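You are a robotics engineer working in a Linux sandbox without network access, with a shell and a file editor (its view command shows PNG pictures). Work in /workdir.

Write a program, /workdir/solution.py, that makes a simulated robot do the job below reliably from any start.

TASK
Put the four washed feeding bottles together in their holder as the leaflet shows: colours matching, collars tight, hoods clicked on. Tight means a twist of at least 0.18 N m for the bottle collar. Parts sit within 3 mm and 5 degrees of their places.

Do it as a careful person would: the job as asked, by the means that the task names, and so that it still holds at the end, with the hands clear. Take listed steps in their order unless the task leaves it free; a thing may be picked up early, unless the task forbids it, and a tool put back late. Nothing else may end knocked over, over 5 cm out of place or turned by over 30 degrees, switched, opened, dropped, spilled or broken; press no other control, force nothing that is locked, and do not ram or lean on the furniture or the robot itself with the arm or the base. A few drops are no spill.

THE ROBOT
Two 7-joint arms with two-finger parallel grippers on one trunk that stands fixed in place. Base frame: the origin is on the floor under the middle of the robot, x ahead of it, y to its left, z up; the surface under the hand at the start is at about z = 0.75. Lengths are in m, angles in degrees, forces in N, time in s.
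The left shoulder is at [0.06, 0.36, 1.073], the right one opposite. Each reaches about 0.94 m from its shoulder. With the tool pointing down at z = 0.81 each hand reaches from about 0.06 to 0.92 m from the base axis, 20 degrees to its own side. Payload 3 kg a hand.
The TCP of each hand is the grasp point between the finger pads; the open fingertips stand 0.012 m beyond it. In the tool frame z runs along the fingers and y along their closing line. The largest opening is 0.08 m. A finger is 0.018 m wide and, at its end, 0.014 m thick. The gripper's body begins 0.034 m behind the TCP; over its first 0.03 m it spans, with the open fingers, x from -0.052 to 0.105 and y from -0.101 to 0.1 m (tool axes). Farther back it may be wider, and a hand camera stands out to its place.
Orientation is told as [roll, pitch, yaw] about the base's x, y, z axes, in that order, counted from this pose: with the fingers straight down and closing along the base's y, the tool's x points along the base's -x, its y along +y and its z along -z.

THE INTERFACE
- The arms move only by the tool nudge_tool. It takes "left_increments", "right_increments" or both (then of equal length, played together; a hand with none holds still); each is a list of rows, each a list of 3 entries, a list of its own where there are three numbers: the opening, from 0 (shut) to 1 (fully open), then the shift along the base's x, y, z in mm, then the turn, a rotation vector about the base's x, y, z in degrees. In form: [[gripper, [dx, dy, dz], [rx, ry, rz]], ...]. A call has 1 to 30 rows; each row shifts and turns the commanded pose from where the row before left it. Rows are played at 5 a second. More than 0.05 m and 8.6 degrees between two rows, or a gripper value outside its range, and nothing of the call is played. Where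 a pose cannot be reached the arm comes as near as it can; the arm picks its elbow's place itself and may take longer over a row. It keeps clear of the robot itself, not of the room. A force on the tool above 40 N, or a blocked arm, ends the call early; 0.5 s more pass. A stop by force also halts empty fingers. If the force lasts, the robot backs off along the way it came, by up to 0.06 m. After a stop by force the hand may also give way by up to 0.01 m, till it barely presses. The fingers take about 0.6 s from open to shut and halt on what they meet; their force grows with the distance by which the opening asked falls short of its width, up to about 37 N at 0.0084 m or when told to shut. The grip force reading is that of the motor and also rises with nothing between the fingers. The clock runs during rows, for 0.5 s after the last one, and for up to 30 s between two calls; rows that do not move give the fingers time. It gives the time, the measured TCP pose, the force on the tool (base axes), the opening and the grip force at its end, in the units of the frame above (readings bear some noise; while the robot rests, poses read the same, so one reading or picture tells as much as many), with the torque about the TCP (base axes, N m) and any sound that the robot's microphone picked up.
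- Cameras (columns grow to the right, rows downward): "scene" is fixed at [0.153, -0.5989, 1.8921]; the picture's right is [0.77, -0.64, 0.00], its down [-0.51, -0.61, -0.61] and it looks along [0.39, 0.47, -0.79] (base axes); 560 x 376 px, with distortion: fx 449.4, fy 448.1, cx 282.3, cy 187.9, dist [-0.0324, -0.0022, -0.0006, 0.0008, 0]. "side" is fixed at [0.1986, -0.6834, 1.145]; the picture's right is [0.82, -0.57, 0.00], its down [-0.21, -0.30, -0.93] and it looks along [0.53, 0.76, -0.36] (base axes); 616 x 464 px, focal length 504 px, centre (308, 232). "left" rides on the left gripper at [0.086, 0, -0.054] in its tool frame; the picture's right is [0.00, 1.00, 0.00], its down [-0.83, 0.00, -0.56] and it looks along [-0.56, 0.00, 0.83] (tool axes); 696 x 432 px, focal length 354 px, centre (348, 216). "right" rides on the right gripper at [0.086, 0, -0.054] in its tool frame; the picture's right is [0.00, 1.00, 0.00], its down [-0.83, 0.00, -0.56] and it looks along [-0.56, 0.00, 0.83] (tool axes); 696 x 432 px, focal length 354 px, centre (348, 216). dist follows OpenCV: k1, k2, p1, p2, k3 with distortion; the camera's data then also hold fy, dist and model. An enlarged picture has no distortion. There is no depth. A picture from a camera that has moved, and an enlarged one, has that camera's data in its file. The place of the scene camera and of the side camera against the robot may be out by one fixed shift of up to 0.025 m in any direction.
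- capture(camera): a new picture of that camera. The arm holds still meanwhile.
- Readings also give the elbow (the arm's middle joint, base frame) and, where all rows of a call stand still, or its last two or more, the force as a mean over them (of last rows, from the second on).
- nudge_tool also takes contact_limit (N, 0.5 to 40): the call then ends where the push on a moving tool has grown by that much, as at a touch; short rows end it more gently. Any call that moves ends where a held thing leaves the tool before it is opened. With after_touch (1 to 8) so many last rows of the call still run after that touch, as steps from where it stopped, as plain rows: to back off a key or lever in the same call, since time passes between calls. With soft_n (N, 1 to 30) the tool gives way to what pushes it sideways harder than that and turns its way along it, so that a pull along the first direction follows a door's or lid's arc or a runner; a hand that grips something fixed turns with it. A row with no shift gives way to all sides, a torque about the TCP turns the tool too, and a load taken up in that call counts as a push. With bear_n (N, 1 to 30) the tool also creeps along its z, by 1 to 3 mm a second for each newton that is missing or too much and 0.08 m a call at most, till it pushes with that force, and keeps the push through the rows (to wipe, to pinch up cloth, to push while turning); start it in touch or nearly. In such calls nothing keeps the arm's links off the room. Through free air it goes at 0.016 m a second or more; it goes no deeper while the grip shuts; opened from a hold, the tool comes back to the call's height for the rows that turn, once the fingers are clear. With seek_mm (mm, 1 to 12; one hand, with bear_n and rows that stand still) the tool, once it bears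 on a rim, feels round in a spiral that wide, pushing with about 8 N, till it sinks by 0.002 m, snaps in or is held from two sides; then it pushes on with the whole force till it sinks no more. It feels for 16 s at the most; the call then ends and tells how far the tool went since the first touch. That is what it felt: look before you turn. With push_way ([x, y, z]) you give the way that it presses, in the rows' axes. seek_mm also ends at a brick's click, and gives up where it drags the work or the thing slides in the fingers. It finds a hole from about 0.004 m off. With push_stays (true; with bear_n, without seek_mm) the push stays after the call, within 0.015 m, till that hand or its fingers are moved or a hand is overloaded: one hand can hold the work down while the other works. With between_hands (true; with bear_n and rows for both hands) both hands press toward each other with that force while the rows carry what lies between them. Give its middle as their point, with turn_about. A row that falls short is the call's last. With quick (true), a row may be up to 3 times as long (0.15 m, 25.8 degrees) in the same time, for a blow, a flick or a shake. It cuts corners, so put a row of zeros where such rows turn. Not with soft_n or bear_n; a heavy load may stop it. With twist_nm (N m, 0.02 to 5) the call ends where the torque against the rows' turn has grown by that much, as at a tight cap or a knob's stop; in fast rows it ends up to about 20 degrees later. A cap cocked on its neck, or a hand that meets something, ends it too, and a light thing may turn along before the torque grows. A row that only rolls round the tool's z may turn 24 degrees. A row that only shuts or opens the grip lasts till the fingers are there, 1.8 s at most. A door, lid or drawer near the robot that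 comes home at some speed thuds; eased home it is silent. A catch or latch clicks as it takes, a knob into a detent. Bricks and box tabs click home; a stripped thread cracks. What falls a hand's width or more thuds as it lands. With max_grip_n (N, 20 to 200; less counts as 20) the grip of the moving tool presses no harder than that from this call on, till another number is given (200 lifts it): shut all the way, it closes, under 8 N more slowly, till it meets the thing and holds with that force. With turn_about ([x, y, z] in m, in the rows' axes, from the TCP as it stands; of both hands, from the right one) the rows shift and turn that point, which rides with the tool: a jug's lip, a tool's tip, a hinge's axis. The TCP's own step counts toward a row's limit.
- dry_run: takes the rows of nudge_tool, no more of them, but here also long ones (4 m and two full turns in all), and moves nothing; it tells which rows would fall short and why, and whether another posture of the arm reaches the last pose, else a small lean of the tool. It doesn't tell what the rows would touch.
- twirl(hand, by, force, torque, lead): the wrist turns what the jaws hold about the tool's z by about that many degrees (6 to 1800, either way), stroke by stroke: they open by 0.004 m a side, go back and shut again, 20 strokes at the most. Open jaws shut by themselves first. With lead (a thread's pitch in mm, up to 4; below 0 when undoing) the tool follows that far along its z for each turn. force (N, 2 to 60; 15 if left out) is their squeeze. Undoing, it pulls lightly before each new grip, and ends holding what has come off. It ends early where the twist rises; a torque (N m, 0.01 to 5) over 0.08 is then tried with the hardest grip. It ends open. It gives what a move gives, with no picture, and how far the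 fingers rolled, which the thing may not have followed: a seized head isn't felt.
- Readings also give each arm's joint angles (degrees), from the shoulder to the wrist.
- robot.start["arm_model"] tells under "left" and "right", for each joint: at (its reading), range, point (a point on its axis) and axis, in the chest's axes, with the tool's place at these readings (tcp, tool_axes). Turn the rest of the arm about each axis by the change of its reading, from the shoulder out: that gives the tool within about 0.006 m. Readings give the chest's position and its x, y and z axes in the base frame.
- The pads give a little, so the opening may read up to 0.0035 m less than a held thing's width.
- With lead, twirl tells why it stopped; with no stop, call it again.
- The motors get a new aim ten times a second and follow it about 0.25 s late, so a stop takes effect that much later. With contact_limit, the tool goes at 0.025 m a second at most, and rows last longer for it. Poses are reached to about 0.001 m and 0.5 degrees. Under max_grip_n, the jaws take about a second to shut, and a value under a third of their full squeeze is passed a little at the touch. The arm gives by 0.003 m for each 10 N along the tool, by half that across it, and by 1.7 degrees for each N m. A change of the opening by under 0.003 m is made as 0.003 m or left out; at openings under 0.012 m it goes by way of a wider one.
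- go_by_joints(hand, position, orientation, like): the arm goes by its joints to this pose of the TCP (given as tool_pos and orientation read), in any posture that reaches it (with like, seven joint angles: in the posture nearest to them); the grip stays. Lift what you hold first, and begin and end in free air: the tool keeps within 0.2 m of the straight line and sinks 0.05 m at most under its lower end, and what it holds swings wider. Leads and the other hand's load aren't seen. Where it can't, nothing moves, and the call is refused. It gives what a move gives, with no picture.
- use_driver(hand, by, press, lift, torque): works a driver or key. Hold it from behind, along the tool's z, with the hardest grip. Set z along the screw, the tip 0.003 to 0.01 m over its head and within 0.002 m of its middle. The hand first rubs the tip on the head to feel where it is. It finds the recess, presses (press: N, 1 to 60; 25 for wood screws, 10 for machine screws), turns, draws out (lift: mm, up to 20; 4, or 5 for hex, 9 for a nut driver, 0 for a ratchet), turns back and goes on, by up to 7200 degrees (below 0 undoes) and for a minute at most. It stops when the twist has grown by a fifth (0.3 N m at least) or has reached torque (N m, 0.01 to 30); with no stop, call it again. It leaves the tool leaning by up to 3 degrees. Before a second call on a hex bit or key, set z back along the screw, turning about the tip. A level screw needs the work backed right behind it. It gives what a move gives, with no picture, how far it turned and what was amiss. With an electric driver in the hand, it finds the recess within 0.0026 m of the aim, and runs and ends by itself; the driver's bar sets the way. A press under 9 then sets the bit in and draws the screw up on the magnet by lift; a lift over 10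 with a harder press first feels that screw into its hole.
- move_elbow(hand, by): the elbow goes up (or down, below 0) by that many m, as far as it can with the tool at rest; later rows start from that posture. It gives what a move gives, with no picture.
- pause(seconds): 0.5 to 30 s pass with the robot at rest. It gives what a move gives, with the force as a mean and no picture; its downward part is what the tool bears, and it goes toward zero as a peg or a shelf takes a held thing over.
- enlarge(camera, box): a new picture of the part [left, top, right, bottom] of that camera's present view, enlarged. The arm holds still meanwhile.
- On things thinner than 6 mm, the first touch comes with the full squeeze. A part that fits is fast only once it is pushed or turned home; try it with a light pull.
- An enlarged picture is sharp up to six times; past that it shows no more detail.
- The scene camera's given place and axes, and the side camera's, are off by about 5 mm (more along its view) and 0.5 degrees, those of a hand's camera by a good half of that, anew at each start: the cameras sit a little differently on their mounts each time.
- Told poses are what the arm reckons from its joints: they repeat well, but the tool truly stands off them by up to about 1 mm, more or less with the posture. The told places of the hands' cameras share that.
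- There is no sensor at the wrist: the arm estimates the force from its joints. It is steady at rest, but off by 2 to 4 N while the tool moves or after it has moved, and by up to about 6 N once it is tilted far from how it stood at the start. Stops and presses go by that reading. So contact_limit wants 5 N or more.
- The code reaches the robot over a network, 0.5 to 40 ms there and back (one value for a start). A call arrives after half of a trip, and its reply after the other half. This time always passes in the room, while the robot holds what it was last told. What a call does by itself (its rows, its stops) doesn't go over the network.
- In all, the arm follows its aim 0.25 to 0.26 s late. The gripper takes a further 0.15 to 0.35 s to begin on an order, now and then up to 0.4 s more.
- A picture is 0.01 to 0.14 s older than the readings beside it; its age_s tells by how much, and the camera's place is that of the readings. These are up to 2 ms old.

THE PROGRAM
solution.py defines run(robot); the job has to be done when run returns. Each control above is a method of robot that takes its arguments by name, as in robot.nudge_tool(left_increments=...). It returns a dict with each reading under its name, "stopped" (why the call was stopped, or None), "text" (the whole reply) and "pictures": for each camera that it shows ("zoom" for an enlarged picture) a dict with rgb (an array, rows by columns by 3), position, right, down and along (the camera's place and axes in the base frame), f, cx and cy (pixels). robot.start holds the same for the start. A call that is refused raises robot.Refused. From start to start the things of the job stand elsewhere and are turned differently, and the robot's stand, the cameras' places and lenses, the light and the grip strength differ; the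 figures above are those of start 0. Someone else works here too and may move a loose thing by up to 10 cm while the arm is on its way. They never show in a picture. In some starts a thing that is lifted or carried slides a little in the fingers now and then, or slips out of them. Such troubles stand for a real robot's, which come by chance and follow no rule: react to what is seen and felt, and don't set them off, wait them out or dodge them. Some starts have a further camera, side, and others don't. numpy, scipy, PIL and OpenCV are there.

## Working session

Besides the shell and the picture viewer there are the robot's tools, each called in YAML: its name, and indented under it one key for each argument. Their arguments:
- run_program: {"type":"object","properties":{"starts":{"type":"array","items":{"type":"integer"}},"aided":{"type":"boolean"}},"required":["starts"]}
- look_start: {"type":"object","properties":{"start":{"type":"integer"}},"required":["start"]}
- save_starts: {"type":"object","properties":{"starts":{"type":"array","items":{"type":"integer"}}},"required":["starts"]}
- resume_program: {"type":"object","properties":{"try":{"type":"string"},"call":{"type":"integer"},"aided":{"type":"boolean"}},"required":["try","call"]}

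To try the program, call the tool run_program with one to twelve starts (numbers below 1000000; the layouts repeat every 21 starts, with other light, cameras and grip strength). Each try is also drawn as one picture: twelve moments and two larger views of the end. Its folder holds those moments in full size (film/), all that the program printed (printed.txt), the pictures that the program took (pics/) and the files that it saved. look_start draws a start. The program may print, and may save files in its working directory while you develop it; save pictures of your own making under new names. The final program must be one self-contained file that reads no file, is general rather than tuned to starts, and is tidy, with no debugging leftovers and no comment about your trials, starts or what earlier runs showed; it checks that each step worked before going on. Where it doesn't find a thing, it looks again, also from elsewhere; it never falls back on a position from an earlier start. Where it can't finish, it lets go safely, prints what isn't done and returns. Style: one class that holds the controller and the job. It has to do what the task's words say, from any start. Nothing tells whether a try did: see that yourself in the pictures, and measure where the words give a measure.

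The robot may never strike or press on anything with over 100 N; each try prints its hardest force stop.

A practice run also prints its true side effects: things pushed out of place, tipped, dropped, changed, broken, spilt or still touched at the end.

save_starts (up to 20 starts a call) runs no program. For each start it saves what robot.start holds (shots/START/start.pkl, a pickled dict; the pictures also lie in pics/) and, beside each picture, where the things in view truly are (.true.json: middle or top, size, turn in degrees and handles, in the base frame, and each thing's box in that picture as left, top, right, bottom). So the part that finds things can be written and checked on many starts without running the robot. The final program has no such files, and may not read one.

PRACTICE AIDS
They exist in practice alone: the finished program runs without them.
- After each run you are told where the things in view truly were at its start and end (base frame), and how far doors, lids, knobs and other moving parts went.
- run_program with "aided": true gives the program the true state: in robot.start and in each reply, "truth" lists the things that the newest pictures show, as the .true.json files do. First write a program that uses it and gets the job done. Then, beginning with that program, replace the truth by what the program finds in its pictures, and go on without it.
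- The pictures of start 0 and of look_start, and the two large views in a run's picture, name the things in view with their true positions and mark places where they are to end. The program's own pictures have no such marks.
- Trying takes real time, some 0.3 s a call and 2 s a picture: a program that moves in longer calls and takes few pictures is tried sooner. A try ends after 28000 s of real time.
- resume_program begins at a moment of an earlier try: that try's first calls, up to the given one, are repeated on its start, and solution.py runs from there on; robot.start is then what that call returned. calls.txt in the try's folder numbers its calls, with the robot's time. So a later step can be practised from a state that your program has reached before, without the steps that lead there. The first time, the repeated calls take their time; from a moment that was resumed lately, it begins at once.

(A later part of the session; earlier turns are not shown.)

```bash
cd /workdir && grep -h -A6 'take.*teat' runs/034*/log.txt | grep -E 'seen|stop|held|lost' | sed -E 's/ERR.*tool//; s/None.*\] w/ w/; s/d\[.*\] q/ q/; s/moved.*\] w/ w/; s/ERR.*//; s/stopped in//; s/the held thing left the tool/LEFT/; s/teat.amber \[[^]]*\]//; s/ +/ /g' | awk '{printf "%s", $0; if ($0 ~ /held|lost/) printf "\n"}' | cut -c1-220
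```

```text
[424 t689] seen t1 q0.60 w 0.0218 2.3[427 t691] held q0.54 w0.0218 f2.5 
[432 t697] held q0.66 w0.0218 f2.3 
[453 t730] stop row 3 (right hand): LEFT w 0.0215[454 t732] seen t1 q0.55 w 0.0215 4.3[457 t734] held q0.73 w0.0215 f4.0 
[462 t739] held q0.71 w0.0215 f3.7 
[484 t776] stop row 3 (left hand): LEFT w 0.0207[485 t777] seen t23 q0.73 w 0.0207 5.9[488 t779] held q0.61 w0.0207 f5.5 
[493 t785] held q0.49 w0.0207 f5.2 
[514 t821] stop row 3 (right hand): LEFT w 0.0172[515 t822] seen t1 q0.57 w 0.0218 3.3[518 t824] held q0.70 w0.0218 f3.3 
[523 t830] held q0.75 w0.0218 f3.0 
[285 t469] seen t0 q0.02 w 0.08 0.1[333 t561] seen t1 q0.56 w 0.0221 2.7[336 t563] held q0.68 w0.0221 f2.4 
[341 t570] held q0.61 w0.0221 f2.6 
[361 t598] stop row 3 (right hand): LEFT w 0.0212[362 t599] seen t0 q0.67 w 0.0212 4.1[365 t602] held q0.74 w0.0212 f3.8 
[370 t607] held q0.80 w0.0212 f4.0 
[391 t642] stop row 3 (left hand): LEFT w 0.0175[392 t644] seen t21 q0.75 w 0.0173 18.7[395 t646] lost t28 q0.17 0.0216 0.0
[443 t744] seen t0 q0.70 w 0.0221 3.2[446 t746] held q0.72 w0.0221 f3.2 
[451 t752] held q0.64 w0.0221 f2.8 
[473 t784] stop row 3 (left hand): LEFT w 0.0214[474 t785] seen t110 q0.83 w 0.0214 3.4[477 t787] held q0.74 w0.0214 f3.0 
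[484 t797] held q0.66 w0.0214 f3.2 
[494 t874] stop row 2 (right hand): LEFT w 0.0171[495 t875] seen t1 q0.60 w 0.0213 3.4[498 t878] held q0.63 w0.0213 f2.7 
[503 t882] held q0.74 w0.0213 f3.7 
[523 t912] seen t1 q0.61 w 0.0217 2.4[526 t914] held q0.63 w0.0217 f2.3 
[531 t921] held q0.77 w0.0217 f2.4 
[551 t950] stop row 3 (right hand): LEFT w 0.0168[552 t952] seen t1 q0.59 w 0.022 2.7[555 t954] held q0.68 w0.022 f2.8 
[560 t961] held q0.77 w0.022 f2.5 
[581 t997] stop row 3 (left hand): LEFT w 0.0213[582 t998] seen t1 q0.58 w 0.0213 3.0[585 t1000] held q0.35 w0.0213 f2.9 
[590 t1006] held q0.37 w0.0213 f3.0 
[437 t800] stop row 2 (right hand): LEFT w 0.0174[438 t802] seen t0 q0.65 w 0.0182 23.0[441 t804] lost t1 q0.37 0.0212 0.0
[489 t899] stop row 3 (right hand): LEFT w 0.0172[490 t900] seen t0 q0.70 w 0.022 3.2[493 t902] held q0.78 w0.022 f3.2 
[498 t909] held q0.78 w0.022 f2.5 
[518 t937] seen t0 q0.64 w 0.0224 4.8[521 t940] held q0.74 w0.022 f2.6 
[526 t945] held q0.80 w0.0218 f2.6 
[546 t974] seen t0 q0.65 w 0.0218 2.5[549 t976] held q0.76 w0.0218 f2.6 
[554 t982] held q0.70 w0.0218 f2.5 
[574 t1010] seen t25 q0.77 w 0.022 3.1[577 t1012] held q0.74 w0.022 f3.3 
[584 t1020] held q0.78 w0.022 f3.7 
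[345 t584] seen t0 q0.52 w 0.0218 3.5[348 t586] held q0.72 w0.0218 f3.5 
[353 t591] held q0.80 w0.0218 f3.7 
[373 t620] seen t1 q0.51 w 0.0218 2.2[376 t622] held q0.81 w0.0218 f2.0 
[381 t627] held q0.79 w0.0218 f2.7 
[401 t657] seen t0 q0.60 w 0.0222 2.8[404 t659] held q0.73 w0.0222 f3.0 
[409 t665] held q0.82 w0.0222 f2.4 
[430 t700] seen t1 q0.53 w 0.0218 3.4[433 t702] held q0.83 w0.0218 f3.7 
[438 t708] held q0.83 w0.0218 f3.4 
[469 t838] seen t1 q0.67 w 0.022 3.3[472 t840] held q0.57 w0.022 f2.6 
[477 t845] held q0.56 w0.022 f2.5 
[498 t881] seen t1 q0.67 w 0.0224 2.4[501 t883] held q0.79 w0.0224 f2.4 
[506 t890] held q0.86 w0.0224 f3.0 
[528 t926] seen t0 q0.78 w 0.022 2.0[531 t928] held q0.80 w0.022 f2.4 
[536 t935] held q0.71 w0.022 f2.7 
[558 t972] seen t0 q0.70 w 0.0224 2.2[561 t975] held q0.60 w0.022 f2.1 
[566 t981] held q0.59 w0.022 f1.9 
```

```bash
cd /workdir; ls; wc -l src/*; cat src/head.py src/a_geometry.py
```

```text
dev
pics
py
runs
shots
solution.py
src
start0
  121 src/a_geometry.py
  615 src/b_vision.py
    6 src/build.py
  270 src/c_planning.py
  789 src/d_job.py
   10 src/head.py
 1811 total
from contextlib import suppress
from itertools import permutations, product
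from types import SimpleNamespace as Record

import cv2
import numpy as np
from scipy import ndimage
from scipy.linalg import block_diag
from scipy.spatial.transform import Rotation

MM = 1e-3
UP = np.array([0., 0., 1.])
DOWNWARD = np.diag([-1., 1., -1.])          # tool axes with the fingers down and no yaw
SIDE = {'left': 1, 'right': -1}
OTHER = {'left': 'right', 'right': 'left'}


def unit(v):
    v = np.asarray(v, float)
    return v / (np.linalg.norm(v, axis=-1, keepdims=True) + 1e-12)


def turn(rotvec):
    return Rotation.from_rotvec(rotvec).as_matrix()


def rotvec(R):
    return Rotation.from_matrix(R).as_rotvec()


def least_turn(a, b):
    """The smallest rotation that takes the direction a to b."""
    return turn(unit(np.cross(a, b) + 1e-9 * across(a)[0]) * np.arccos(np.clip(a @ b, -1, 1)))


def angle_between(R, Q):
    return np.degrees(np.linalg.norm(rotvec(R @ Q.swapaxes(-1, -2)), axis=-1))


def across(a):
    """Two unit vectors square to a and to each other."""
    e = unit(np.cross(a, [0, 1, 0] if abs(a[1]) < .9 else [1, 0, 0]))
    return np.array([e, np.cross(a, e)])


def heading(angle):
    return np.stack([np.cos(angle), np.sin(angle), 0 * angle], -1)


def tilt_of(a):
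    return np.degrees(np.arccos(np.clip(a[..., 2], -1, 1)))


def tool_axes(yaw, pitch=0.):
    """The tool pitched about its closing line, then yawed (degrees)."""
    angles = np.stack(np.broadcast_arrays(pitch, yaw), -1)
    return Rotation.from_euler('yz', angles, degrees=True).as_matrix() @ DOWNWARD


def make_arm(start, hand):
    model = start['arm_model'][hand]
    axes, origin = np.array(start['chest axes']), np.array(start['chest position'])
    return Record(side=SIDE[hand], rest=np.radians(model['at']), limits=np.radians(model['range']),
                  axis=unit(np.array(model['axis']) @ axes), point=np.array(model['point']) @ axes + origin,
                  tcp=np.array(model['tcp']) @ axes + origin, R=turn(rotvec((np.array(model['tool_axes']) @ axes).T)))


def forward(arm, q):
    """Tool poses, joint places and joint axes for rows of joint angles."""
    R, t, places, axes = np.tile(np.eye(3), (len(q), 1, 1)), np.zeros((len(q), 3)), [], []
    for axis, point, angle in zip(arm.axis, arm.point, (q - arm.rest).T):
        places.append(R @ point + t)
        axes.append(R @ axis)
        R = R @ turn(angle[:, None] * axis)
        t = places[-1] - R @ point
    return R @ arm.tcp + t, R @ arm.R, np.stack(places, 1), np.stack(axes, 1)


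def bearing(arm, p):
    return np.arctan2(p[..., 1] - arm.point[0, 1], p[..., 0] - arm.point[0, 0])


def lean_and_yaw(arm, p, R):
    """Split a tool pose into a lean from the vertical and a yaw that the wrist can take without wrapping round."""
    z = R[..., 2]
    lean = unit(np.cross(-UP, z)) * np.arccos(np.clip(-z[..., 2:], -1, 1))
    x = (turn(-lean) @ R)[..., 0]
    middle = bearing(arm, p) + arm.side * arm.limits[6].mean()
    return lean, middle + (np.arctan2(-x[..., 1], -x[..., 0]) - middle + np.pi) % (2 * np.pi) - np.pi


def inverse(arm, p, R, seed=None):
    """Joint angles for rows of tool poses, and whether they are reached well inside the limits.
    The seed is the posture to keep near, its first angle counted from the tool's bearing."""
    q = np.tile(np.radians([0., 25, 0, 100, 0, 55, 0]) if seed is None else seed, (len(p), 1))
    q[:, 0] -= arm.side * bearing(arm, p)
    if seed is None:
        q[:, 6] = arm.side * (lean_and_yaw(arm, p, R)[1] - bearing(arm, p))
    low, high = (arm.limits + np.radians([[8, -8]] * 3 + [[27, -8]] + [[8, -8]] * 2 + [[14, -14]])).T
    ease = np.array([1, 1, .3, 1, 1, 1, 1])
    for _ in range(30):
        t, now, places, axes = forward(arm, q)
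        miss = np.c_[p - t, .2 * rotvec(R @ now.swapaxes(1, 2))]
        J = np.concatenate([np.cross(axes, t[:, None] - places), .2 * axes], 2) * ease[:, None]
        step = ease * (J @ np.linalg.solve(J.swapaxes(1, 2) @ J + 1e-4 * np.eye(6), miss[..., None]))[..., 0]
        q = np.clip(q + step / np.maximum(1, np.abs(step).max(1, keepdims=True) / .3), low, high)
    return q, np.linalg.norm(miss, axis=1) < .5 * MM


def forearm_balls(arm, q):
    """The wrist and the forearm, which bulges to one side of it, as balls: rows of centres, and the radii."""
    _, _, places, axes = forward(arm, q)
    centres = [places[:, 5] + aside * axes[:, 5] + back * arm.side * axes[:, 4]
               for aside, back in ((0, 0), (.08, 0), (.085, .09), (.02, .2), (0, .29))]
    return np.stack([places[:, 6], *centres], 1), np.array([.05, .058, .055, .035, .062, .065])


def stretch(arm, p, R):
    """The least distance that the wrist can have from the shoulder at these tool poses."""
    way, z = p - .207 * R[..., 2] - arm.point[1], R[..., 2]
    return np.hypot(np.sum(way * z, -1), np.linalg.norm(np.cross(way, z), axis=-1) - .088)


def glide(arm, start, end, count):
    """Tool poses that lead from start to end, the wrist turning the way that it can and keeping off the shoulder."""
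    (lean0, yaw0), (lean1, yaw1) = lean_and_yaw(arm, *start), lean_and_yaw(arm, *end)
    s, way = np.linspace(0, 1, count)[:, None], end[0] - start[0]
    p, R = start[0] + s * way, turn(lean0 + s * (lean1 - lean0)) @ turn((yaw0 + s * (yaw1 - yaw0)) * UP) @ DOWNWARD
    far = stretch(arm, p, R)
    bow = np.maximum(min(far[0], far[-1], .33) - far, 0) * min(10 * np.linalg.norm(way[:2]), 1.3)
    return p + bow[:, None] * heading(bearing(arm, p)), R
```

```bash
cd /workdir; sed -n 1,470p src/d_job.py
```

```text
# Camera places of the survey, counted from the holder's middle: ahead, to the hand's side, tool yaw and pitch.
TOUR = [(-.14, .16, 0, 22), (-.14, .38, 0, 22), (.03, .28, 90, 22), (.19, .38, 180, 30), (.17, .14, 180, 30)]
STILL = [0, 0, 0], [0, 0, 0]
TIGHT = .18                                 # the least twist of a collar, in N m
TRIES = 10                                  # so many goes without progress, and the job is given up


class BottleAssembly:
    """Puts the feeding bottles together. A step that fails raises RuntimeError; the table is then surveyed anew."""

    def __init__(self, robot):
        self.robot, self.state = robot, robot.start
        self.arms = {hand: make_arm(robot.start, hand) for hand in SIDE}
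        self.lenses = {hand: Record(gain=np.ones(3), shift=np.zeros(3), twist=np.zeros(3)) for hand in SIDE}
        self.asked = {hand: robot.start[hand + '_gripper_width'] for hand in SIDE}
        self.held = dict.fromkeys(SIDE)     # a part with its place in the tool frame
        self.level = set()                  # hands in the posture for holding a bottle from the side
        self.mounted = {colour: [] for colour in COLOURS}
        self.screwed, self.tight = set(), set()
        self.stacks, self.loose, self.fixtures, self.blocks, self.floor = {}, [], [], [], None
        self.holes, self.failed, self.heard, self.tours = [], [], '', 0

    # ---- moving

    def call(self, control, **arguments):
        self.state = getattr(self.robot, control)(**arguments)
        self.heard += str(self.state.get('heard') or '')
        return self.state['stopped']

    def pose(self, hand):
        R = Rotation.from_euler('xyz', self.state[hand + '_orientation'], degrees=True).as_matrix() @ DOWNWARD
        return np.array(self.state[hand + '_tool_pos']), R

    def rows(self, hand, steps):
        opening = float(np.clip(self.asked[hand] / .08, 0, 1))
        return {hand + '_increments': [[opening, [*map(float, shift)], [*map(float, twist)]] for shift, twist in steps]}

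    def play(self, hand, steps, **options):
        """Play steps of a shift (mm) and a turn (degrees); gives the reason if they were stopped."""
        for first in range(0, len(steps), 30):
            stopped = self.call('nudge_tool', **self.rows(hand, steps[first:first + 30]), **options)
            if stopped:
                return stopped

    def steps(self, hand, poses, length, angle=8):
        """Steps of at most this length and angle that lead the hand from pose to pose, with a halt at each."""
        steps = []
        for start, end in zip([self.pose(hand), *poses], poses):
            p, R = glide(self.arms[hand], start, end, 100)
            count = 99 * max(np.linalg.norm(p[1:] - p[:-1], axis=1).max() / length, angle_between(R[1:], R[:-1]).max() / angle)
            p, R = glide(self.arms[hand], start, end, int(count) + 2)
            steps += [*zip(np.diff(p, axis=0) / MM, np.degrees(rotvec(R[1:] @ R[:-1].swapaxes(1, 2)))), STILL]
        return steps

    def reaches(self, hand, poses):
        return 'every row is in reach' in self.robot.dry_run(**self.rows(hand, self.steps(hand, poses, .2, 30)))['text']

    def move(self, hand, *poses, length=.04, **options):
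        """Go straight from pose to pose; tells whether the last was reached without touching anything."""
        for _ in range(3):
            stopped = self.play(hand, self.steps(hand, poses, length), **options)
            if not (stopped and 'left the tool' in stopped and self.held[hand]):
                break
            self.check_held(hand, self.look(hand))
            poses = poses[-1:] if len(poses) == 1 else self.route(hand, *poses[-1])
        if stopped and not options:
            raise RuntimeError(f'the {hand} hand was {stopped}')
        return not stopped

    def settle(self, hand, p, R):
        """Take out what is left between a pose and the hand, unless the arm can't get there."""
        self.move(hand, (p, R))
        now = self.pose(hand)
        if np.linalg.norm(now[0] - p) > 3 * MM or angle_between(now[1], R) > 2:
            self.failed.append((hand, p, R))
            raise RuntimeError(f'the {hand} hand does not reach {p.round(3)}')

    def route(self, hand, p, R):
        """Poses that lead up, across and down to a pose, as low as things allow."""
        start, hold = self.pose(hand), self.held[hand]
        balls = np.vstack([hand_balls(hold.grip.width if hold else self.asked[hand], hold), wrist_balls()])
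        for height in [*np.arange(min(start[0][2], p[2]), 1.14, .02), 1.05]:
            corners = [(at_height(place[:2], max(place[2], height)), axes) for place, axes in (start, (p, R))]
            centres = placed(balls, *glide(self.arms[hand], *corners, 40))
            if clearance(centres, balls[:, 3], self.things()).min() > .02 and centres[..., 2].min() > MAT + .03:
                break
        return corners + [(p, R)]

    def travel(self, hand, p, R):
        self.move(hand, *self.route(hand, p, R))
        self.settle(hand, p, R)

    def rise(self, hand, by):
        p, R = self.pose(hand)
        self.move(hand, (p + by * UP, R), length=.02)

    def grip(self, hand, opening):
        """Ask for an opening and wait for it; gives the width that the fingers have then."""
        self.asked[hand] = opening
        for _ in range(3):
            if not self.play(hand, [STILL] * 3):
                break
        return self.state[hand + '_gripper_width']

    def change_posture(self, hand, p, R, seed=None):
        joints = np.degrees(inverse(self.arms[hand], p[None], R[None], seed)[0][0])
        orientation = Rotation.from_matrix(R @ DOWNWARD).as_euler('xyz', degrees=True)
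        if self.call('go_by_joints', hand=hand, position=p.tolist(), orientation=orientation.tolist(), like=joints.tolist()):
            raise RuntimeError(f'the {hand} arm was {self.state["stopped"]}')

    def line_up(self, hand, p, R):
        """Go high over a pose, in a posture from which the arm comes down to it; tells whether that worked."""
        arm, tops = self.arms[hand], at_height(np.tile(p[:2], (4, 1)), np.linspace(1.08, p[2] + .12, 4)[:, None])
        route = self.route(hand, at_height(p[:2], p[2] + .2), R)
        if self.reaches(hand, route):
            self.move(hand, *route)
            posture = np.radians(self.state[hand + '_joint angles']) + np.eye(7)[0] * arm.side * bearing(arm, p)
            now, best = (strain(arm, p[None], R[None], self.things(), seed)[0] for seed in (posture, None))
            if now <= best + 1 and self.reaches(hand, [(p, R)]):
                return True
        else:
            self.rise(hand, max(1.08 - self.pose(hand)[0][2], 0))
        self.change_posture(hand, tops[inverse(arm, tops, np.tile(R, (4, 1, 1)))[1].argmax()], R)
        return self.reaches(hand, [(p, R)])

    def twisted(self, hand):
        """Whether the upper arm has rolled so far that the elbow may swing out."""
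        return abs(self.state[hand + '_joint angles'][2]) > 35

    def park(self, hand):
        """Take the hand out of the way, with the arm in its plain posture."""
        p, R, now = PARK * [1, SIDE[hand], 1], tool_axes(0), self.pose(hand)
        high = at_height(now[0][:2], max(now[0][2], 1.07))
        self.asked[hand] = .08 if not self.held[hand] else self.asked[hand]
        if hand in self.level or self.twisted(hand):
            self.move(hand, (high, now[1]), (high - .06 * now[1][:, 2] * [1, 1, 0] * (hand in self.level), now[1]))
            self.change_posture(hand, p, R)
            self.level.discard(hand)
        elif np.linalg.norm(now[0] - p) > .01:
            self.move(hand, (high, now[1]), (p, R))

    def give_turn(self, hand):
        """Leave the table to this hand."""
        self.park(OTHER[hand])
        if hand in self.level or self.twisted(hand):
            self.park(hand)

    # ---- seeing

    def look(self, hand):
        self.play(hand, [STILL])
        picture = self.robot.capture(camera=hand)['pictures'][hand]
        return make_view(picture, self.lenses[hand], self.pose(hand), self.state[hand + '_gripper_width'])

    def view_from(self, hand, eye, yaw, pitch):
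        """Take a picture with the camera at this place, or as near to it as the arm reaches."""
        arm, R = self.arms[hand], tool_axes(yaw, pitch)
        places = eye - R @ CAMERA - np.outer(np.arange(0, .3, .02), heading(bearing(arm, eye)))
        reached = inverse(arm, places, np.tile(R, (len(places), 1, 1)))[1]
        self.move(hand, (places[reached.argmax()], R))
        return self.look(hand)

    def rings(self):
        return [stack[0] for stack in self.stacks.values()]

    def centre(self):
        return np.mean([ring.p for ring in self.rings()], 0)

    def things(self):
        return self.loose + self.fixtures + sum(self.stacks.values(), []) + ([holder_base(self.rings())] if self.stacks else [])

    def locate_holder(self, views):
        """Find the rings, or the bottles that stand in them; tells whether that worked."""
        masks, area = [view.clear for view in views], (self.centre(), .25) if self.stacks else ((.65, .03), (.3, .4))
        row = row_of_rings([search('bottle' if self.mounted[colour] else 'ring', colour, views, masks, *area) for colour in COLOURS])
        if row is not None:
            self.stacks = {colour: stack_up(make_part('ring', colour, foot), self.mounted[colour])
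                           for colour, foot in zip(COLOURS, row)}
        return row is not None

    def find_holder(self):
        views = []
        self.park('right')
        self.park('left')
        for x, y in (.5, .05), (.6, -.05), (.6, .2), (.42, 0):
            views.append(self.view_from('left', np.array([x, y, 1.2]), 0, 12))
            self.calibrate(views)
            if self.locate_holder(views):
                return
        raise RuntimeError('the holder is not to be seen')

    def calibrate(self, views):
        """Set the colour balance and the rough place of the camera that took these views."""
        views[0].lens.gain, views[0].lens.shift = balance(views), pad_shift(views)
        for view in views:
            develop(view)

    def tour(self):
        """Pictures of the table from both hands, each time from somewhat different places."""
        views, random = [], np.random.default_rng(self.tours)
        for hand in sorted(SIDE, key=lambda hand: -self.pose(hand)[0][0]):
            self.give_turn(hand)
            self.rise(hand, max(1.05 - self.pose(hand)[0][2], 0))
            for ahead, aside, yaw, pitch in TOUR:
                eye = at_height(self.centre()[:2] + [ahead, aside * SIDE[hand]], 1.12)
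                eye += random.uniform([-.05, -.06, 0], [.02, .07, .08]) * (self.tours > 0)
                views.append(self.view_from(hand, eye, -SIDE[hand] * yaw, pitch))
            if not self.tours:
                self.calibrate(views[-len(TOUR):])
        self.tours += 1
        return views

    def wanted(self):
        """Kind and colour of each part that is neither mounted nor known to lie on the table."""
        wanted = [(kind, TINTS.get(kind, colour)) for kind in ('bottle', 'collar', 'hood', 'teat', 'tube')
                  for colour in COLOURS if kind not in self.mounted[colour]]
        for part in self.loose:
            wanted.remove((part.kind, part.colour))
        return wanted

    def locate_parts(self, views, kinds, thorough):
        """Search the table and the tops of the bottles for wanted parts. Of rival sightings the clearest counts."""
        known, wanted, found = self.things(), self.wanted(), []
        masks = [unexplained(view, known) for view in views]
        for kind, colour in sorted({pair for pair in wanted if pair[0] in kinds}):
            tilts = TILTS[kind] if thorough or kind == 'tube' else [0]
            found += search(kind, colour, views, masks, self.centre() + [.02, 0, 0], (.32, .57), tilts,
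                            wanted.count((kind, colour)) + 1, known)
            perches = [self.seat(kind, place).p for place in self.places_for(kind, colour) if self.tours > 1]
            perches += [at_height(block.p[:2], BLOCK_TOP - .06) for block in self.blocks if kind == 'tube']
            found += search_perched(kind, colour, views, [view.clear for view in views], perches)
        found = [part for part in found if part.score > .45]
        for part in found:
            fit([[part]], views, known, 4 * MM, (9, 9, 9, 20, 20, 20))
        for part in sorted(found, key=lambda part: -part.quality * part.score * (1 if part.a[2] > .9 else .7)):
            if (part.kind, part.colour) in self.wanted() and not any(overlap(part, other) for other in self.loose):
                if part.quality < .5:
                    refine(part, views, self.things(), 4 * MM, (9, 9, 9, 20, 20, 20))
                if part.quality > (.27 if thorough or part.score > .8 else .38):
                    self.loose.append(part)

    def locate_fixtures(self, views):
        """The leaflet, the drying blocks, and bounds for the hands on both sides of the table."""
        centre = self.centre()
        walls = [make_box(centre + [0, side * .72, .5], np.eye(3), (1, .1, .5)) for side in (1, -1)]
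        self.fixtures = [find_leaflet(views, centre), *walls]
        self.holes += find_holes(views, [unexplained(view, self.things()) for view in views], centre, (.3, .5))
        standing = [part.p[:2] for part in self.loose if part.kind == 'tube' and part.a[2] > .95]
        self.blocks = row_of_blocks(self.holes + standing)
        self.fixtures += self.blocks

    def survey(self):
        """Look over the whole table and work out where everything is."""
        def holder_shows():
            parts = sum(self.stacks.values(), [])
            fit([parts], views, self.things(), 8 * MM, (9, 9, .02, .02, .02, 4), lenses=lenses)
            return max(part.quality for part in parts) > .3

        if not self.stacks:
            self.find_holder()
        views, lenses = self.tour(), list(self.lenses.values())
        if not (holder_shows() or self.locate_holder(views) and holder_shows()):
            self.stacks = {}
            raise RuntimeError('the holder is not where it was')
        self.loose = [part for part in self.loose if showing(part, views, self.things()) > .5]
        fit([[part] for part in self.loose], views, self.things(), 0, (3, 3, 1, 2, 2, 2), lenses=lenses)
        self.loose = [part for part in self.loose if part.quality > .35]
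        for kinds, thorough in (['bottle'], False), (STEPS, False), (STEPS, True):
            self.locate_fixtures(views)
            self.locate_parts(views, kinds, thorough)
            fit([[part] for part in self.loose + self.rings()], views, self.things(), 0, (3, 3, 1, 2, 2, 2), lenses=lenses)
        self.locate_fixtures(views)
        self.floor = map_floor(views, [unexplained(view, self.things()) for view in views], self.centre())
        self.square_rings()
        for part in self.loose:
            for colour in self.places_for(part.kind, part.colour):
                if self.sits_right(part, colour) and part.kind != 'hood':
                    self.count_in(part, colour)

    def square_rings(self):
        """Set the rings upright on the plate again, in one evenly spaced row."""
        centre, way = self.centre(), unit((self.rings()[-1].p - self.rings()[0].p) * [1, 1, 0])
        for k, ring in enumerate(self.rings()):
            ring.p, ring.a = at_height((centre + (k - 1.5) * RING_PITCH * way)[:2], PLATE), UP

    def follow_holder(self, views, reach, around=()):
        """Fit the holder as a whole, with what stands in it; tells whether it shows there."""
        parts, trials = sum(self.stacks.values(), []), []
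        for coarse, doubt in (0, 1), (reach, 9):
            trial = [make_part(part.kind, part.colour, part.p, part.a) for part in parts]
            fit([trial], views, [*self.loose, *self.fixtures, *around], coarse, (doubt, doubt, .02, .02, .02, doubt / 2))
            trials.append((sum(part.quality for part in trial) * (1 if coarse else 1.1), trial))
        for part, fitted in zip(parts, max(trials, key=lambda trial: trial[0])[1]):
            vars(part).update(vars(fitted))
        return max(part.quality for part in parts) > .3

    def follow_stack(self, colour, view, around=()):
        """Fit the holder, then one bottle in its ring with all that is mounted on it."""
        if not self.follow_holder([view], 3 * MM, around):
            raise RuntimeError('the holder is not where it was')
        ring, *parts = self.stacks[colour]
        if parts:
            fit([parts], [view], self.things() + list(around), 0, (2, 2, .02, .02, .02, .02))
        return (parts or [ring])[0].p

    def check_held(self, hand, view):
        """Measure how the part sits in the hand; gives it in the base frame."""
        (p, R), hold = view.tool, self.held[hand]
        part = fit_held(hold, view)
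        unfelt = self.state[hand + '_grasp_force'] < 2 and part.quality < .45
        if unfelt or not fits(hold.grip, view.opening):
            self.held[hand] = None
            raise RuntimeError(f'the {hold.kind} is not in the {hand} hand')
        if part.quality > .25:
            hold.p, hold.a = (part.p - p) @ R, part.a @ R
        return make_part(hold.kind, hold.colour, p + R @ hold.p, R @ hold.a)

    # ---- planning

    def options(self, hand, holds, goal, things, R=DOWNWARD):
        """Tool poses among these things at which the holds meet the goal, and their costs."""
        own = [goal] + [part for stack in self.stacks.values() for part in stack
                        if np.linalg.norm((stack[0].p - goal.p)[:2]) < .02]
        p, R, cost = approaches(self.arms[hand], holds, goal, without(things, own), own, self.floor, R)
        for failed_hand, place, axes in self.failed:
            near = np.linalg.norm((p - place)[..., :2], axis=2) < .02
            cost += 4 * (failed_hand == hand) * near * (np.sum(R * axes, (2, 3)) > 1 + 2 * np.cos(np.radians(40)))
        return p, R, cost

    def hold_costs(self, goal, things=None):
        """For each hand and each way to hold the part: what it costs to be at the goal."""
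        return np.array([self.options(hand, HOLDS[goal.kind], goal, things or self.things())[2].min(1) for hand in SIDE])

    def seat(self, kind, colour):
        """The part as it is to be let go on a bottle or in its ring."""
        foot = self.stacks[colour][kind != 'bottle'].p
        return make_part(kind, TINTS.get(kind, colour), at_height(foot[:2], PLATE + SEATS[kind] + THREAD * (kind == 'collar')))

    def places_for(self, kind, colour):
        """The colours of the places that are ready for such a part."""
        return [place for place in COLOURS if len(self.mounted[place]) == STEPS.index(kind) and TINTS.get(kind, place) == colour]

    def sits_right(self, part, colour):
        return np.linalg.norm(part.p - self.seat(part.kind, colour).p) < 4 * MM and tilt_of(part.a) < 6

    def count_in(self, part, colour):
        """Note that a loose part has become mounted."""
        self.loose = without(self.loose, [part])
        self.stacks[colour].append(self.seat(part.kind, colour))
        self.mounted[colour].append(part.kind)

    def resting_place(self, part, first, last=0., avoid=()):
        """A place on the table that the part can be moved to and on from: the cost of both moves, the part as it
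        rests there, and the hold costs of the first move. first and last are those where it is and has to go."""
        things = without(self.things(), [part]) + list(avoid)
        shape, best = SHAPES[part.kind], (np.inf, None, None)
        for spot in free_spots(self.floor, things, np.array([.5, self.centre()[1], TABLE]), np.hypot(shape.radius, shape.height / 2)):
            toward = bearing(self.arms['left' if spot[1] > self.centre()[1] - .05 else 'right'], spot) + np.pi
            rests = [(LYING[part.kind], toward + angle) for angle in (0, .9, -.9)]
            for tilt, angle in rests if part.kind == 'tube' else [(0, 0)] + rests * int(part.a[2] < .5):
                rest = resting(part, spot, tilt, angle)
                there = self.hold_costs(rest)
                total = np.min(first + there) + np.min(there + last) + 2 * (tilt > 0)
                if total < best[0]:
                    best = total, rest, first + there
            if best[0] < np.min(first) + 10:
                break
        return best

    # ---- handling

    def hover(self, hand, hold, goal, lift, look):
        """Bring the hand over the best pose for the goal, look, and follow until it is there; gives that pose.
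        look takes a view and gives the goal as it is then known."""
        for attempt in range(4):
            now = self.pose(hand)
            p, R, cost = (column[0] for column in self.options(hand, [hold], goal, self.things(), now[1] if attempt else DOWNWARD))
            cost += angle_between(R, now[1]) / 200 + .7 * attempt * (np.arange(len(R)) > 0)
            for best in np.argsort(cost)[:np.sum(cost < np.inf)]:
                if attempt and angle_between(R[best], now[1]) < 6 and np.linalg.norm(p[best] + lift * UP - now[0]) < .012:
                    return p[best], R[best]
                plain = tilt_of(-R[best][:, 2]) < 20 or attempt and angle_between(R[best], now[1]) < 10
                if (plain and self.reaches(hand, self.route(hand, p[best] + lift * UP, R[best]) + [(p[best], R[best])])
                        or self.line_up(hand, p[best], R[best])):
                    break
                self.failed.append((hand, p[best], R[best]))
            else:
                self.failed.append((hand, *now))
                raise RuntimeError(f'the {hand} hand has no room at the {goal.colour} {goal.kind}')
            self.travel(hand, p[best] + lift * UP, R[best])
            goal = look(self.look(hand))
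        raise RuntimeError(f'the {goal.colour} {goal.kind} does not keep its place')

    def descend(self, hand, p, R):
        """Go down gently to a pose; gives how far above it the hand touched something."""
        self.move(hand, (p, R), length=3 * MM, contact_limit=7)
        return self.pose(hand)[0][2] - p[2]

    def close_on(self, hand, hold, part):
        """Look closely at a part, come down on it and grip it."""
        def look(view):
            refine(part, [view], self.things(), 5 * MM, (6, 6, .7, 5, 5, 5))
            if part.quality < .3:
                self.failed.append((hand, *view.tool))
                raise RuntimeError(f'the {part.colour} {part.kind} is not where it was')
            return part

        self.give_turn(hand)
        self.asked[hand] = .08
        p, R = self.hover(hand, hold, part, HOVER, look)
        self.asked[hand] = hold.grip.clear
        self.move(hand, (p + HOVER * UP, R))
        self.move(hand, (p + .03 * UP, R), length=.01, contact_limit=8)
        self.settle(hand, p + .03 * UP, R)
        if self.descend(hand, p, R) > 2.5 * MM or not fits(hold.grip, self.grip(hand, hold.grip.ask)):
            self.failed.append((hand, p, R))
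            self.let_go(hand, hold.grip.clear)
            raise RuntimeError(f'the {hand} hand missed the {part.colour} {part.kind}')

    def let_go(self, hand, opening):
        self.held[hand] = None
        self.grip(hand, opening)
        self.rise(hand, HOVER)
        self.grip(hand, .08)

    def take(self, part, costs):
        """Pick a part up by the cheapest hand and hold; gives that hand."""
        row, column = np.unravel_index(costs.argmin(), costs.shape)
        hand, hold = list(SIDE)[row], HOLDS[part.kind][column]
        self.close_on(hand, hold, part)
        p, R = self.pose(hand)
        a, centre = unit(part.a @ R * [1, 0, 1]), (middle(part) - p) @ R * [1, 0, 1]
        self.held[hand] = Record(kind=part.kind, colour=part.colour, grip=hold.grip, origin=(p, R), a=a,
                                 p=centre - a * SHAPES[part.kind].height / 2)
        self.loose = without(self.loose, [part])
        self.rise(hand, HOVER)
        self.check_held(hand, self.look(hand))
        return hand

    def set_down(self, hand, rest):
        """Put the held part on the table."""
        def look(view):
            self.check_held(hand, view)
            return rest

        grip = self.held[hand].grip
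        p, R = self.hover(hand, self.held[hand], rest, .03, look)
        self.settle(hand, p + .02 * UP, R)
        self.descend(hand, p, R)
        self.loose.append(rest)
        self.let_go(hand, grip.clear)

    def insert(self, hand, colour):
        """Put the held part in its place on a bottle or in its ring, and check that it sits there."""
        def look(view):
            self.follow_stack(colour, view, [self.check_held(hand, view)])
            return self.seat(kind, colour)

        kind, grip = self.held[hand].kind, self.held[hand].grip
        top = max(part.p[2] + SHAPES[part.kind].height for part in self.stacks[colour])
        lift = top - self.seat(kind, colour).p[2] + .015
        for _ in range(3):
            p, R = self.hover(hand, self.held[hand], self.seat(kind, colour), lift, look)
            for _ in range(2):
                self.settle(hand, p + (lift - .008) * UP, R)
            if self.lower_in(hand, p, R):
                break
            self.rise(hand, p[2] + lift - self.pose(hand)[0][2])
        else:
            self.failed.append((hand, p, R))
```

```bash
cd /workdir; sed -n 470,800p src/d_job.py
```

```text
            self.failed.append((hand, p, R))
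            raise RuntimeError(f'the {kind} does not go onto the {colour} place')
        clicked = kind != 'hood' or self.press_home(hand)
        part = self.seat(kind, colour)
        self.loose.append(part)
        self.let_go(hand, grip.clear)
        self.check_seated(hand, part, colour)
        if not clicked:
            raise RuntimeError(f'the {colour} hood did not click')
        self.count_in(part, colour)

    def lower_in(self, hand, p, R):
        """Lower the held part into its place; tells whether it may be let go."""
        hold = self.held[hand]
        if hold.kind == 'teat':             # a squeezed teat is too narrow for the tube's knob, so the grip is eased
            if self.descend(hand, p + .011 * UP, R) > 3 * MM:
                return False
            self.held[hand] = None
            self.grip(hand, hold.grip.width + MM)
            self.descend(hand, p, R)
            return True
        self.descend(hand, p, R)
        for feeling in {}, {'seek_mm': 3}:
            if 3 * MM < self.pose(hand)[0][2] - p[2] < .025 and hold.kind != 'tube':
                self.play(hand, [STILL] * 6, bear_n=7, push_way=[0, 0, -1], **feeling)
        return self.pose(hand)[0][2] - p[2] < 4 * MM

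    def check_seated(self, hand, part, colour):
        view = self.look(hand)
        self.follow_stack(colour, view)
        refine(part, [view], self.things(), 3 * MM, (2, 2, 2, 4, 4, 4))
        if part.quality < .2 or not self.sits_right(part, colour):
            raise RuntimeError(f'the {part.kind} does not sit right on the {colour} place')

    def press_home(self, hand):
        """Push the held hood down till it clicks; tells whether it did."""
        self.heard = ''
        self.grip(hand, 0)
        for force in 22, 26, 30:
            if 'snap' not in self.heard:
                self.play(hand, [STILL] * 10, bear_n=force, push_way=[0, 0, -1])
        self.play(hand, [STILL] * 8, bear_n=1, push_way=[0, 0, -1])
        return 'snap' in self.heard

    def mount(self, kind):
        """Bring the easiest part of this kind to its place, or else one to where it can be taken better."""
        weak = [np.inf if hold.makeshift else 0 for hold in HOLDS[kind]]
        seats = [(colour, self.hold_costs(self.seat(kind, colour)) + weak) for colour in COLOURS if kind not in self.mounted[colour]]
        parts = [(part, self.hold_costs(part)) for part in self.loose if part.kind == kind]
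        plans = [[(np.min(first + last), np.min(first), part, colour, first, last)
                  for (part, first), (colour, last) in zip(parts, order)] for order in permutations(seats)
                 if all(part.colour == TINTS.get(kind, colour) for (part, _), (colour, _) in zip(parts, order))]
        if not parts:
            raise RuntimeError(f'a {kind} is not to be seen')
        plan = min(plans, key=lambda plan: sum(min(job[0], 30) for job in plan))
        cost, _, part, colour, first, last = min(plan, key=lambda job: job[:2])
        if first.min() == np.inf:
            return self.make_way(part)
        detour = self.resting_place(part, first, last) if cost > 10 else (np.inf,)
        if cost < detour[0]:
            self.insert(self.take(part, first + last), colour)
        else:
            self.shift(part, *detour)

    def make_way(self, part):
        """Move another part away that keeps the hands from this one."""
        nearest = sorted(self.loose, key=lambda other: np.linalg.norm(other.p - part.p))
        other = next(other for k, other in enumerate(nearest)
                     if self.hold_costs(part, without(self.things(), nearest[k + 1:])).min() == np.inf)
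        if other is part:
            self.roll_free(part)
        else:
            self.put_aside(other, make_box(part.p, np.eye(3), (.35, .2, .1)))

    def roll_free(self, part):
        """Roll a part that the hands can't get at to where they can."""
        things = without(self.things(), [part])
        plans = [(rate(self.arms[hand], p, R, 0, things, [], self.floor).max(), hand, p, R, rolled)
                 for p, R, rolled in rolls(part, things) for hand in SIDE]
        plans = [(cost + self.hold_costs(plan[-1], things).min(), *plan) for cost, *plan in plans if cost < np.inf]
        cost, hand, p, R, _ = min(plans, key=lambda plan: plan[0], default=[np.inf] * 5)
        if cost == np.inf:
            raise RuntimeError(f'the {part.colour} {part.kind} is out of reach')
        self.give_turn(hand)
        self.asked[hand] = 0
        self.travel(hand, p[0] + HOVER * UP, R[0])
        if self.descend(hand, p[0], R[0]) < 3 * MM:
            self.move(hand, *zip(p[1:], R[1:]), length=2 * MM, contact_limit=7)
        self.let_go(hand, 0)
        self.survey()

    def clear_holder(self):
        """Move the parts away from the holder that could no longer be taken once the bottles stand in it."""
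        for part in [part for part in self.loose if part.kind != 'bottle' and gap_to(work_room(self.rings()), part.p) < .05]:
            stacks = sum([stack_up(ring, STEPS[:STEPS.index(part.kind) + 1]) for ring in self.rings()], [])
            if self.hold_costs(part, self.fixtures + stacks).min() > self.hold_costs(part).min() + 8:
                self.put_aside(part)

    def put_aside(self, part, *avoid):
        """Move a part out of the hands' way."""
        self.shift(part, *self.resting_place(part, self.hold_costs(part), avoid=[work_room(self.rings()), *avoid]))

    def shift(self, part, cost, rest, costs):
        """Move a part to a resting place on the table."""
        if cost == np.inf:
            raise RuntimeError(f'there is no way to move the {part.colour} {part.kind}')
        self.set_down(self.take(part, costs), rest)

    # ---- the collars

    def make_room(self):
        """Slide the empty holder a little if both hands could not otherwise work on each bottle."""
        move = holder_shift(self.arms, self.rings(), self.loose, self.fixtures, self.floor)
        if move is None or not np.any(move):
            return
        ring, centre, (shift, twist) = self.rings()[1], self.centre(), move
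        costs = self.hold_costs(ring)
        row, column = np.unravel_index(costs.argmin(), costs.shape)
        hand, hold = list(SIDE)[row], HOLDS['ring'][column]
        self.close_on(hand, hold, ring)
        p, R = self.pose(hand)
        self.move(hand, (centre + shift + turn(twist) @ (p - centre), turn(twist) @ R), length=3 * MM, contact_limit=8)
        twist = rotvec(self.pose(hand)[1] @ R.T) * UP
        shift_parts(self.rings(), (self.pose(hand)[0] - p) * [1, 1, 0], twist, p)
        self.square_rings()
        self.let_go(hand, hold.grip.clear)
        if not self.follow_holder([self.look(hand)], 4 * MM):
            raise RuntimeError('the holder did not follow the hand')

    def over_collar(self, hand, colour, R):
        """Look at a bottle from above and put the open fingers round its collar; gives the place of the TCP."""
        self.asked[hand] = .08
        self.travel(hand, at_height(self.stacks[colour][1].p[:2], PLATE + COLLAR_GRIP + HOVER), R)
        p = at_height(self.follow_stack(colour, self.look(hand))[:2], PLATE + COLLAR_GRIP)
        self.asked[hand] = GRIPS['collar'][0].clear
        for _ in range(2):
            self.settle(hand, p + .035 * UP, R)
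        if self.descend(hand, p, R) > 3 * MM:
            self.rise(hand, HOVER)
            raise RuntimeError(f'something is in the way at the {colour} collar')
        return p

    def run_down(self, colour):
        """Screw a collar down its thread, till it goes no lower and the bottle turns with it."""
        foot, grip = self.stacks[colour][1].p, GRIPS['collar'][0]
        hand = min(SIDE, key=lambda hand: np.linalg.norm(foot - self.arms[hand].point[1]))
        R = tool_axes(np.degrees(bearing(self.arms[hand], foot) + SIDE[hand] * self.arms[hand].limits[6].mean()) + 127)
        self.give_turn(hand)
        p = self.over_collar(hand, colour, R) + MM * UP
        for stroke in range(6):
            self.move(hand, (p, R))
            self.grip(hand, 0)
            self.play(hand, [STILL] * 4, bear_n=6)
            high = self.pose(hand)[0][2]
            self.play(hand, [([0, 0, 0], [0, 0, -8.4])] * 30, bear_n=6)
            sunk, p = high - self.pose(hand)[0][2], at_height(self.pose(hand)[0][:2], p[2])
            self.play(hand, [([0, 0, 2], [0, 0, 0])])
            self.grip(hand, grip.clear)
            self.move(hand, (p, self.pose(hand)[1]))
            if stroke > 1 and sunk < 1.2 * MM:
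                break
        self.let_go(hand, grip.clear)
        collar = self.stacks[colour][-1]
        collar.p = at_height(collar.p[:2], PLATE + SEATS['collar'])
        self.screwed.add(colour)

    def clear_front(self):
        """Move the parts away that stand where a hand has to go to hold a bottle from the side."""
        for part in [part for part in self.loose if gap_to(work_room(self.rings()), part.p) < .05]:
            if any(stance(self.arms, self.stacks, colour, self.fixtures + [part], self.floor)[0] >
                   stance(self.arms, self.stacks, colour, self.fixtures, self.floor)[0] + 1
                   for colour in COLOURS if colour not in self.tight):
                self.put_aside(part)

    def twist(self, hand):
        """Turn the gripped collar against the other hand till both feel it tight; tells whether they did."""
        def torques():
            return np.array([self.state[hand + '_torque'][2], -self.state[OTHER[hand] + '_torque'][2]])

        self.play(hand, [STILL] * 5)
        before, firm = torques(), 0
        for _ in range(12):
            if self.play(hand, [([0, 0, 0], [0, 0, -1])] * 2 + [STILL] * 3):
                return False
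            felt = torques() - before
            firm += felt.mean() > 2 * TIGHT and felt.min() > 1.4 * TIGHT
            if firm == 4:
                return True
        return False

    def tighten(self):
        """Tighten the easiest collar that is left, with one hand holding its bottle from the side."""
        stances = {colour: stance(self.arms, self.stacks, colour, self.loose + self.fixtures, self.floor)
                   for colour in COLOURS if colour not in self.tight}
        colour = min(stances, key=lambda colour: stances[colour][0] - 2 * (stances[colour][1] in self.level))
        _, steady, angle = stances[colour]
        if steady is None:
            raise RuntimeError(f'there is no room to hold the {colour} bottle')
        hand, (p, R) = OTHER[steady], (column[0] for column in side_poses(self.stacks[colour], np.array([angle])))
        if steady not in self.level:
            self.park(hand)
            self.park(steady)
            self.level.add(steady)
            self.change_posture(steady, at_height(p[:2] - .06 * R[:2, 2], 1.07), R, SIDE_POSTURE)
        self.travel(steady, p + .14 * UP, R)
        self.follow_stack(colour, self.look(steady))
        p = side_poses(self.stacks[colour], np.array([angle]))[0][0]
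        self.asked[steady] = .066
        self.settle(steady, p + .12 * UP, R)
        self.move(steady, (p, R), length=5 * MM, contact_limit=8)
        gripped = abs(self.pose(steady)[0][2] - p[2]) < 4 * MM and fits(GRIPS['bottle'][0], self.grip(steady, 0))
        for _ in range(4 if gripped else 0):
            R = tool_axes(angle + 192)
            if self.pose(hand)[0][2] > PLATE + COLLAR_GRIP + .02:
                self.move(hand, (at_height(p[:2], 1.06), R))
                top = self.over_collar(hand, colour, R)
            self.move(hand, (top, R))
            self.grip(hand, 0)
            tight = self.twist(hand)
            self.grip(hand, GRIPS['collar'][0].clear)
            if tight:
                self.tight.add(colour)
                break
        self.free_hands()
        self.park(hand)
        if colour not in self.tight:
            self.screwed.discard(colour)
            raise RuntimeError(f'the {colour} collar did not get tight')

    def free_hands(self):
        """Open both hands and lift them clear, the one on the collar first."""
        for hand in sorted(SIDE, key=lambda hand: hand in self.level):
            height = self.pose(hand)[0][2]
            if not self.held[hand] and height < .94:
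                self.grip(hand, min(self.state[hand + '_gripper_width'] + .012, .08) if self.asked[hand] < .05 else self.asked[hand])
                self.rise(hand, (.95 if hand in self.level else 1.06) - height)

    # ---- the job

    def left_to_do(self):
        """The steps that are not done, in the leaflet's order."""
        steps = []
        for kind in STEPS:
            steps += [(kind, colour) for colour in COLOURS if kind not in self.mounted[colour]]
            if kind == 'collar':
                steps += [('tightening', colour) for colour in COLOURS if colour not in self.tight]
        return steps

    def next_step(self):
        step, _ = self.left_to_do()[0]
        unscrewed = [colour for colour in COLOURS if 'collar' in self.mounted[colour] and colour not in self.screwed]
        if step != 'tightening' or unscrewed:
            for hand in list(self.level):
                self.park(OTHER[hand])
                self.park(hand)
        if unscrewed:
            self.run_down(unscrewed[0])
        elif step == 'tightening':
            if not self.level:
                self.clear_front()
            self.tighten()
        else:
            self.mount(step)

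    def put_down(self, hand):
        """Get rid of the held part, on a free place of the table or else where it was taken from."""
        (p, R), hold = self.pose(hand), self.held[hand]
        first, holds = np.full((2, len(HOLDS[hold.kind])), np.inf), HOLDS[hold.kind]
        first[list(SIDE).index(hand), np.argmax([(other.grip is hold.grip) * (2 + other.a @ hold.a) for other in holds])] = 0
        rest = self.resting_place(make_part(hold.kind, hold.colour, p + R @ hold.p, R @ hold.a), first)[1]
        with suppress(RuntimeError):
            if rest:
                self.set_down(hand, rest)
        if self.held[hand]:
            self.line_up(hand, *hold.origin)
            self.settle(hand, hold.origin[0] + .03 * UP, hold.origin[1])
            self.descend(hand, *hold.origin)
            self.let_go(hand, hold.grip.clear)

    def let_go_safely(self):
        """Put down whatever is held, and take the hands out of the way."""
        self.free_hands()
        for hand in SIDE:
            if self.held[hand]:
                self.put_down(hand)
        for hand in sorted(SIDE, key=lambda hand: hand in self.level):
            self.park(hand)

    def get_bearings(self):
        """Find out how things stand, at the start and after a setback."""
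        self.let_go_safely()
        self.survey()
        if self.wanted() and self.tours == 1:
            self.survey()
        if not any(self.mounted.values()):
            self.make_room()
            self.clear_holder()

    def run(self):
        tries, known = [], False
        while self.left_to_do() and tries.count(self.left_to_do()) < TRIES:
            tries.append(self.left_to_do())
            try:
                if not known:
                    self.get_bearings()
                known = True
                self.next_step()
            except (RuntimeError, self.robot.Refused) as trouble:
                print('Setback:', trouble)
                known = False
        try:
            self.let_go_safely()
        except (RuntimeError, self.robot.Refused) as trouble:
            print('The hands could not be cleared:', trouble)
        left = ', '.join(f'{step} ({colour})' for step, colour in self.left_to_do())
        print(f'Not done: {left}' if left else 'All four bottles are put together.')


def run(robot):
    BottleAssembly(robot).run()
```

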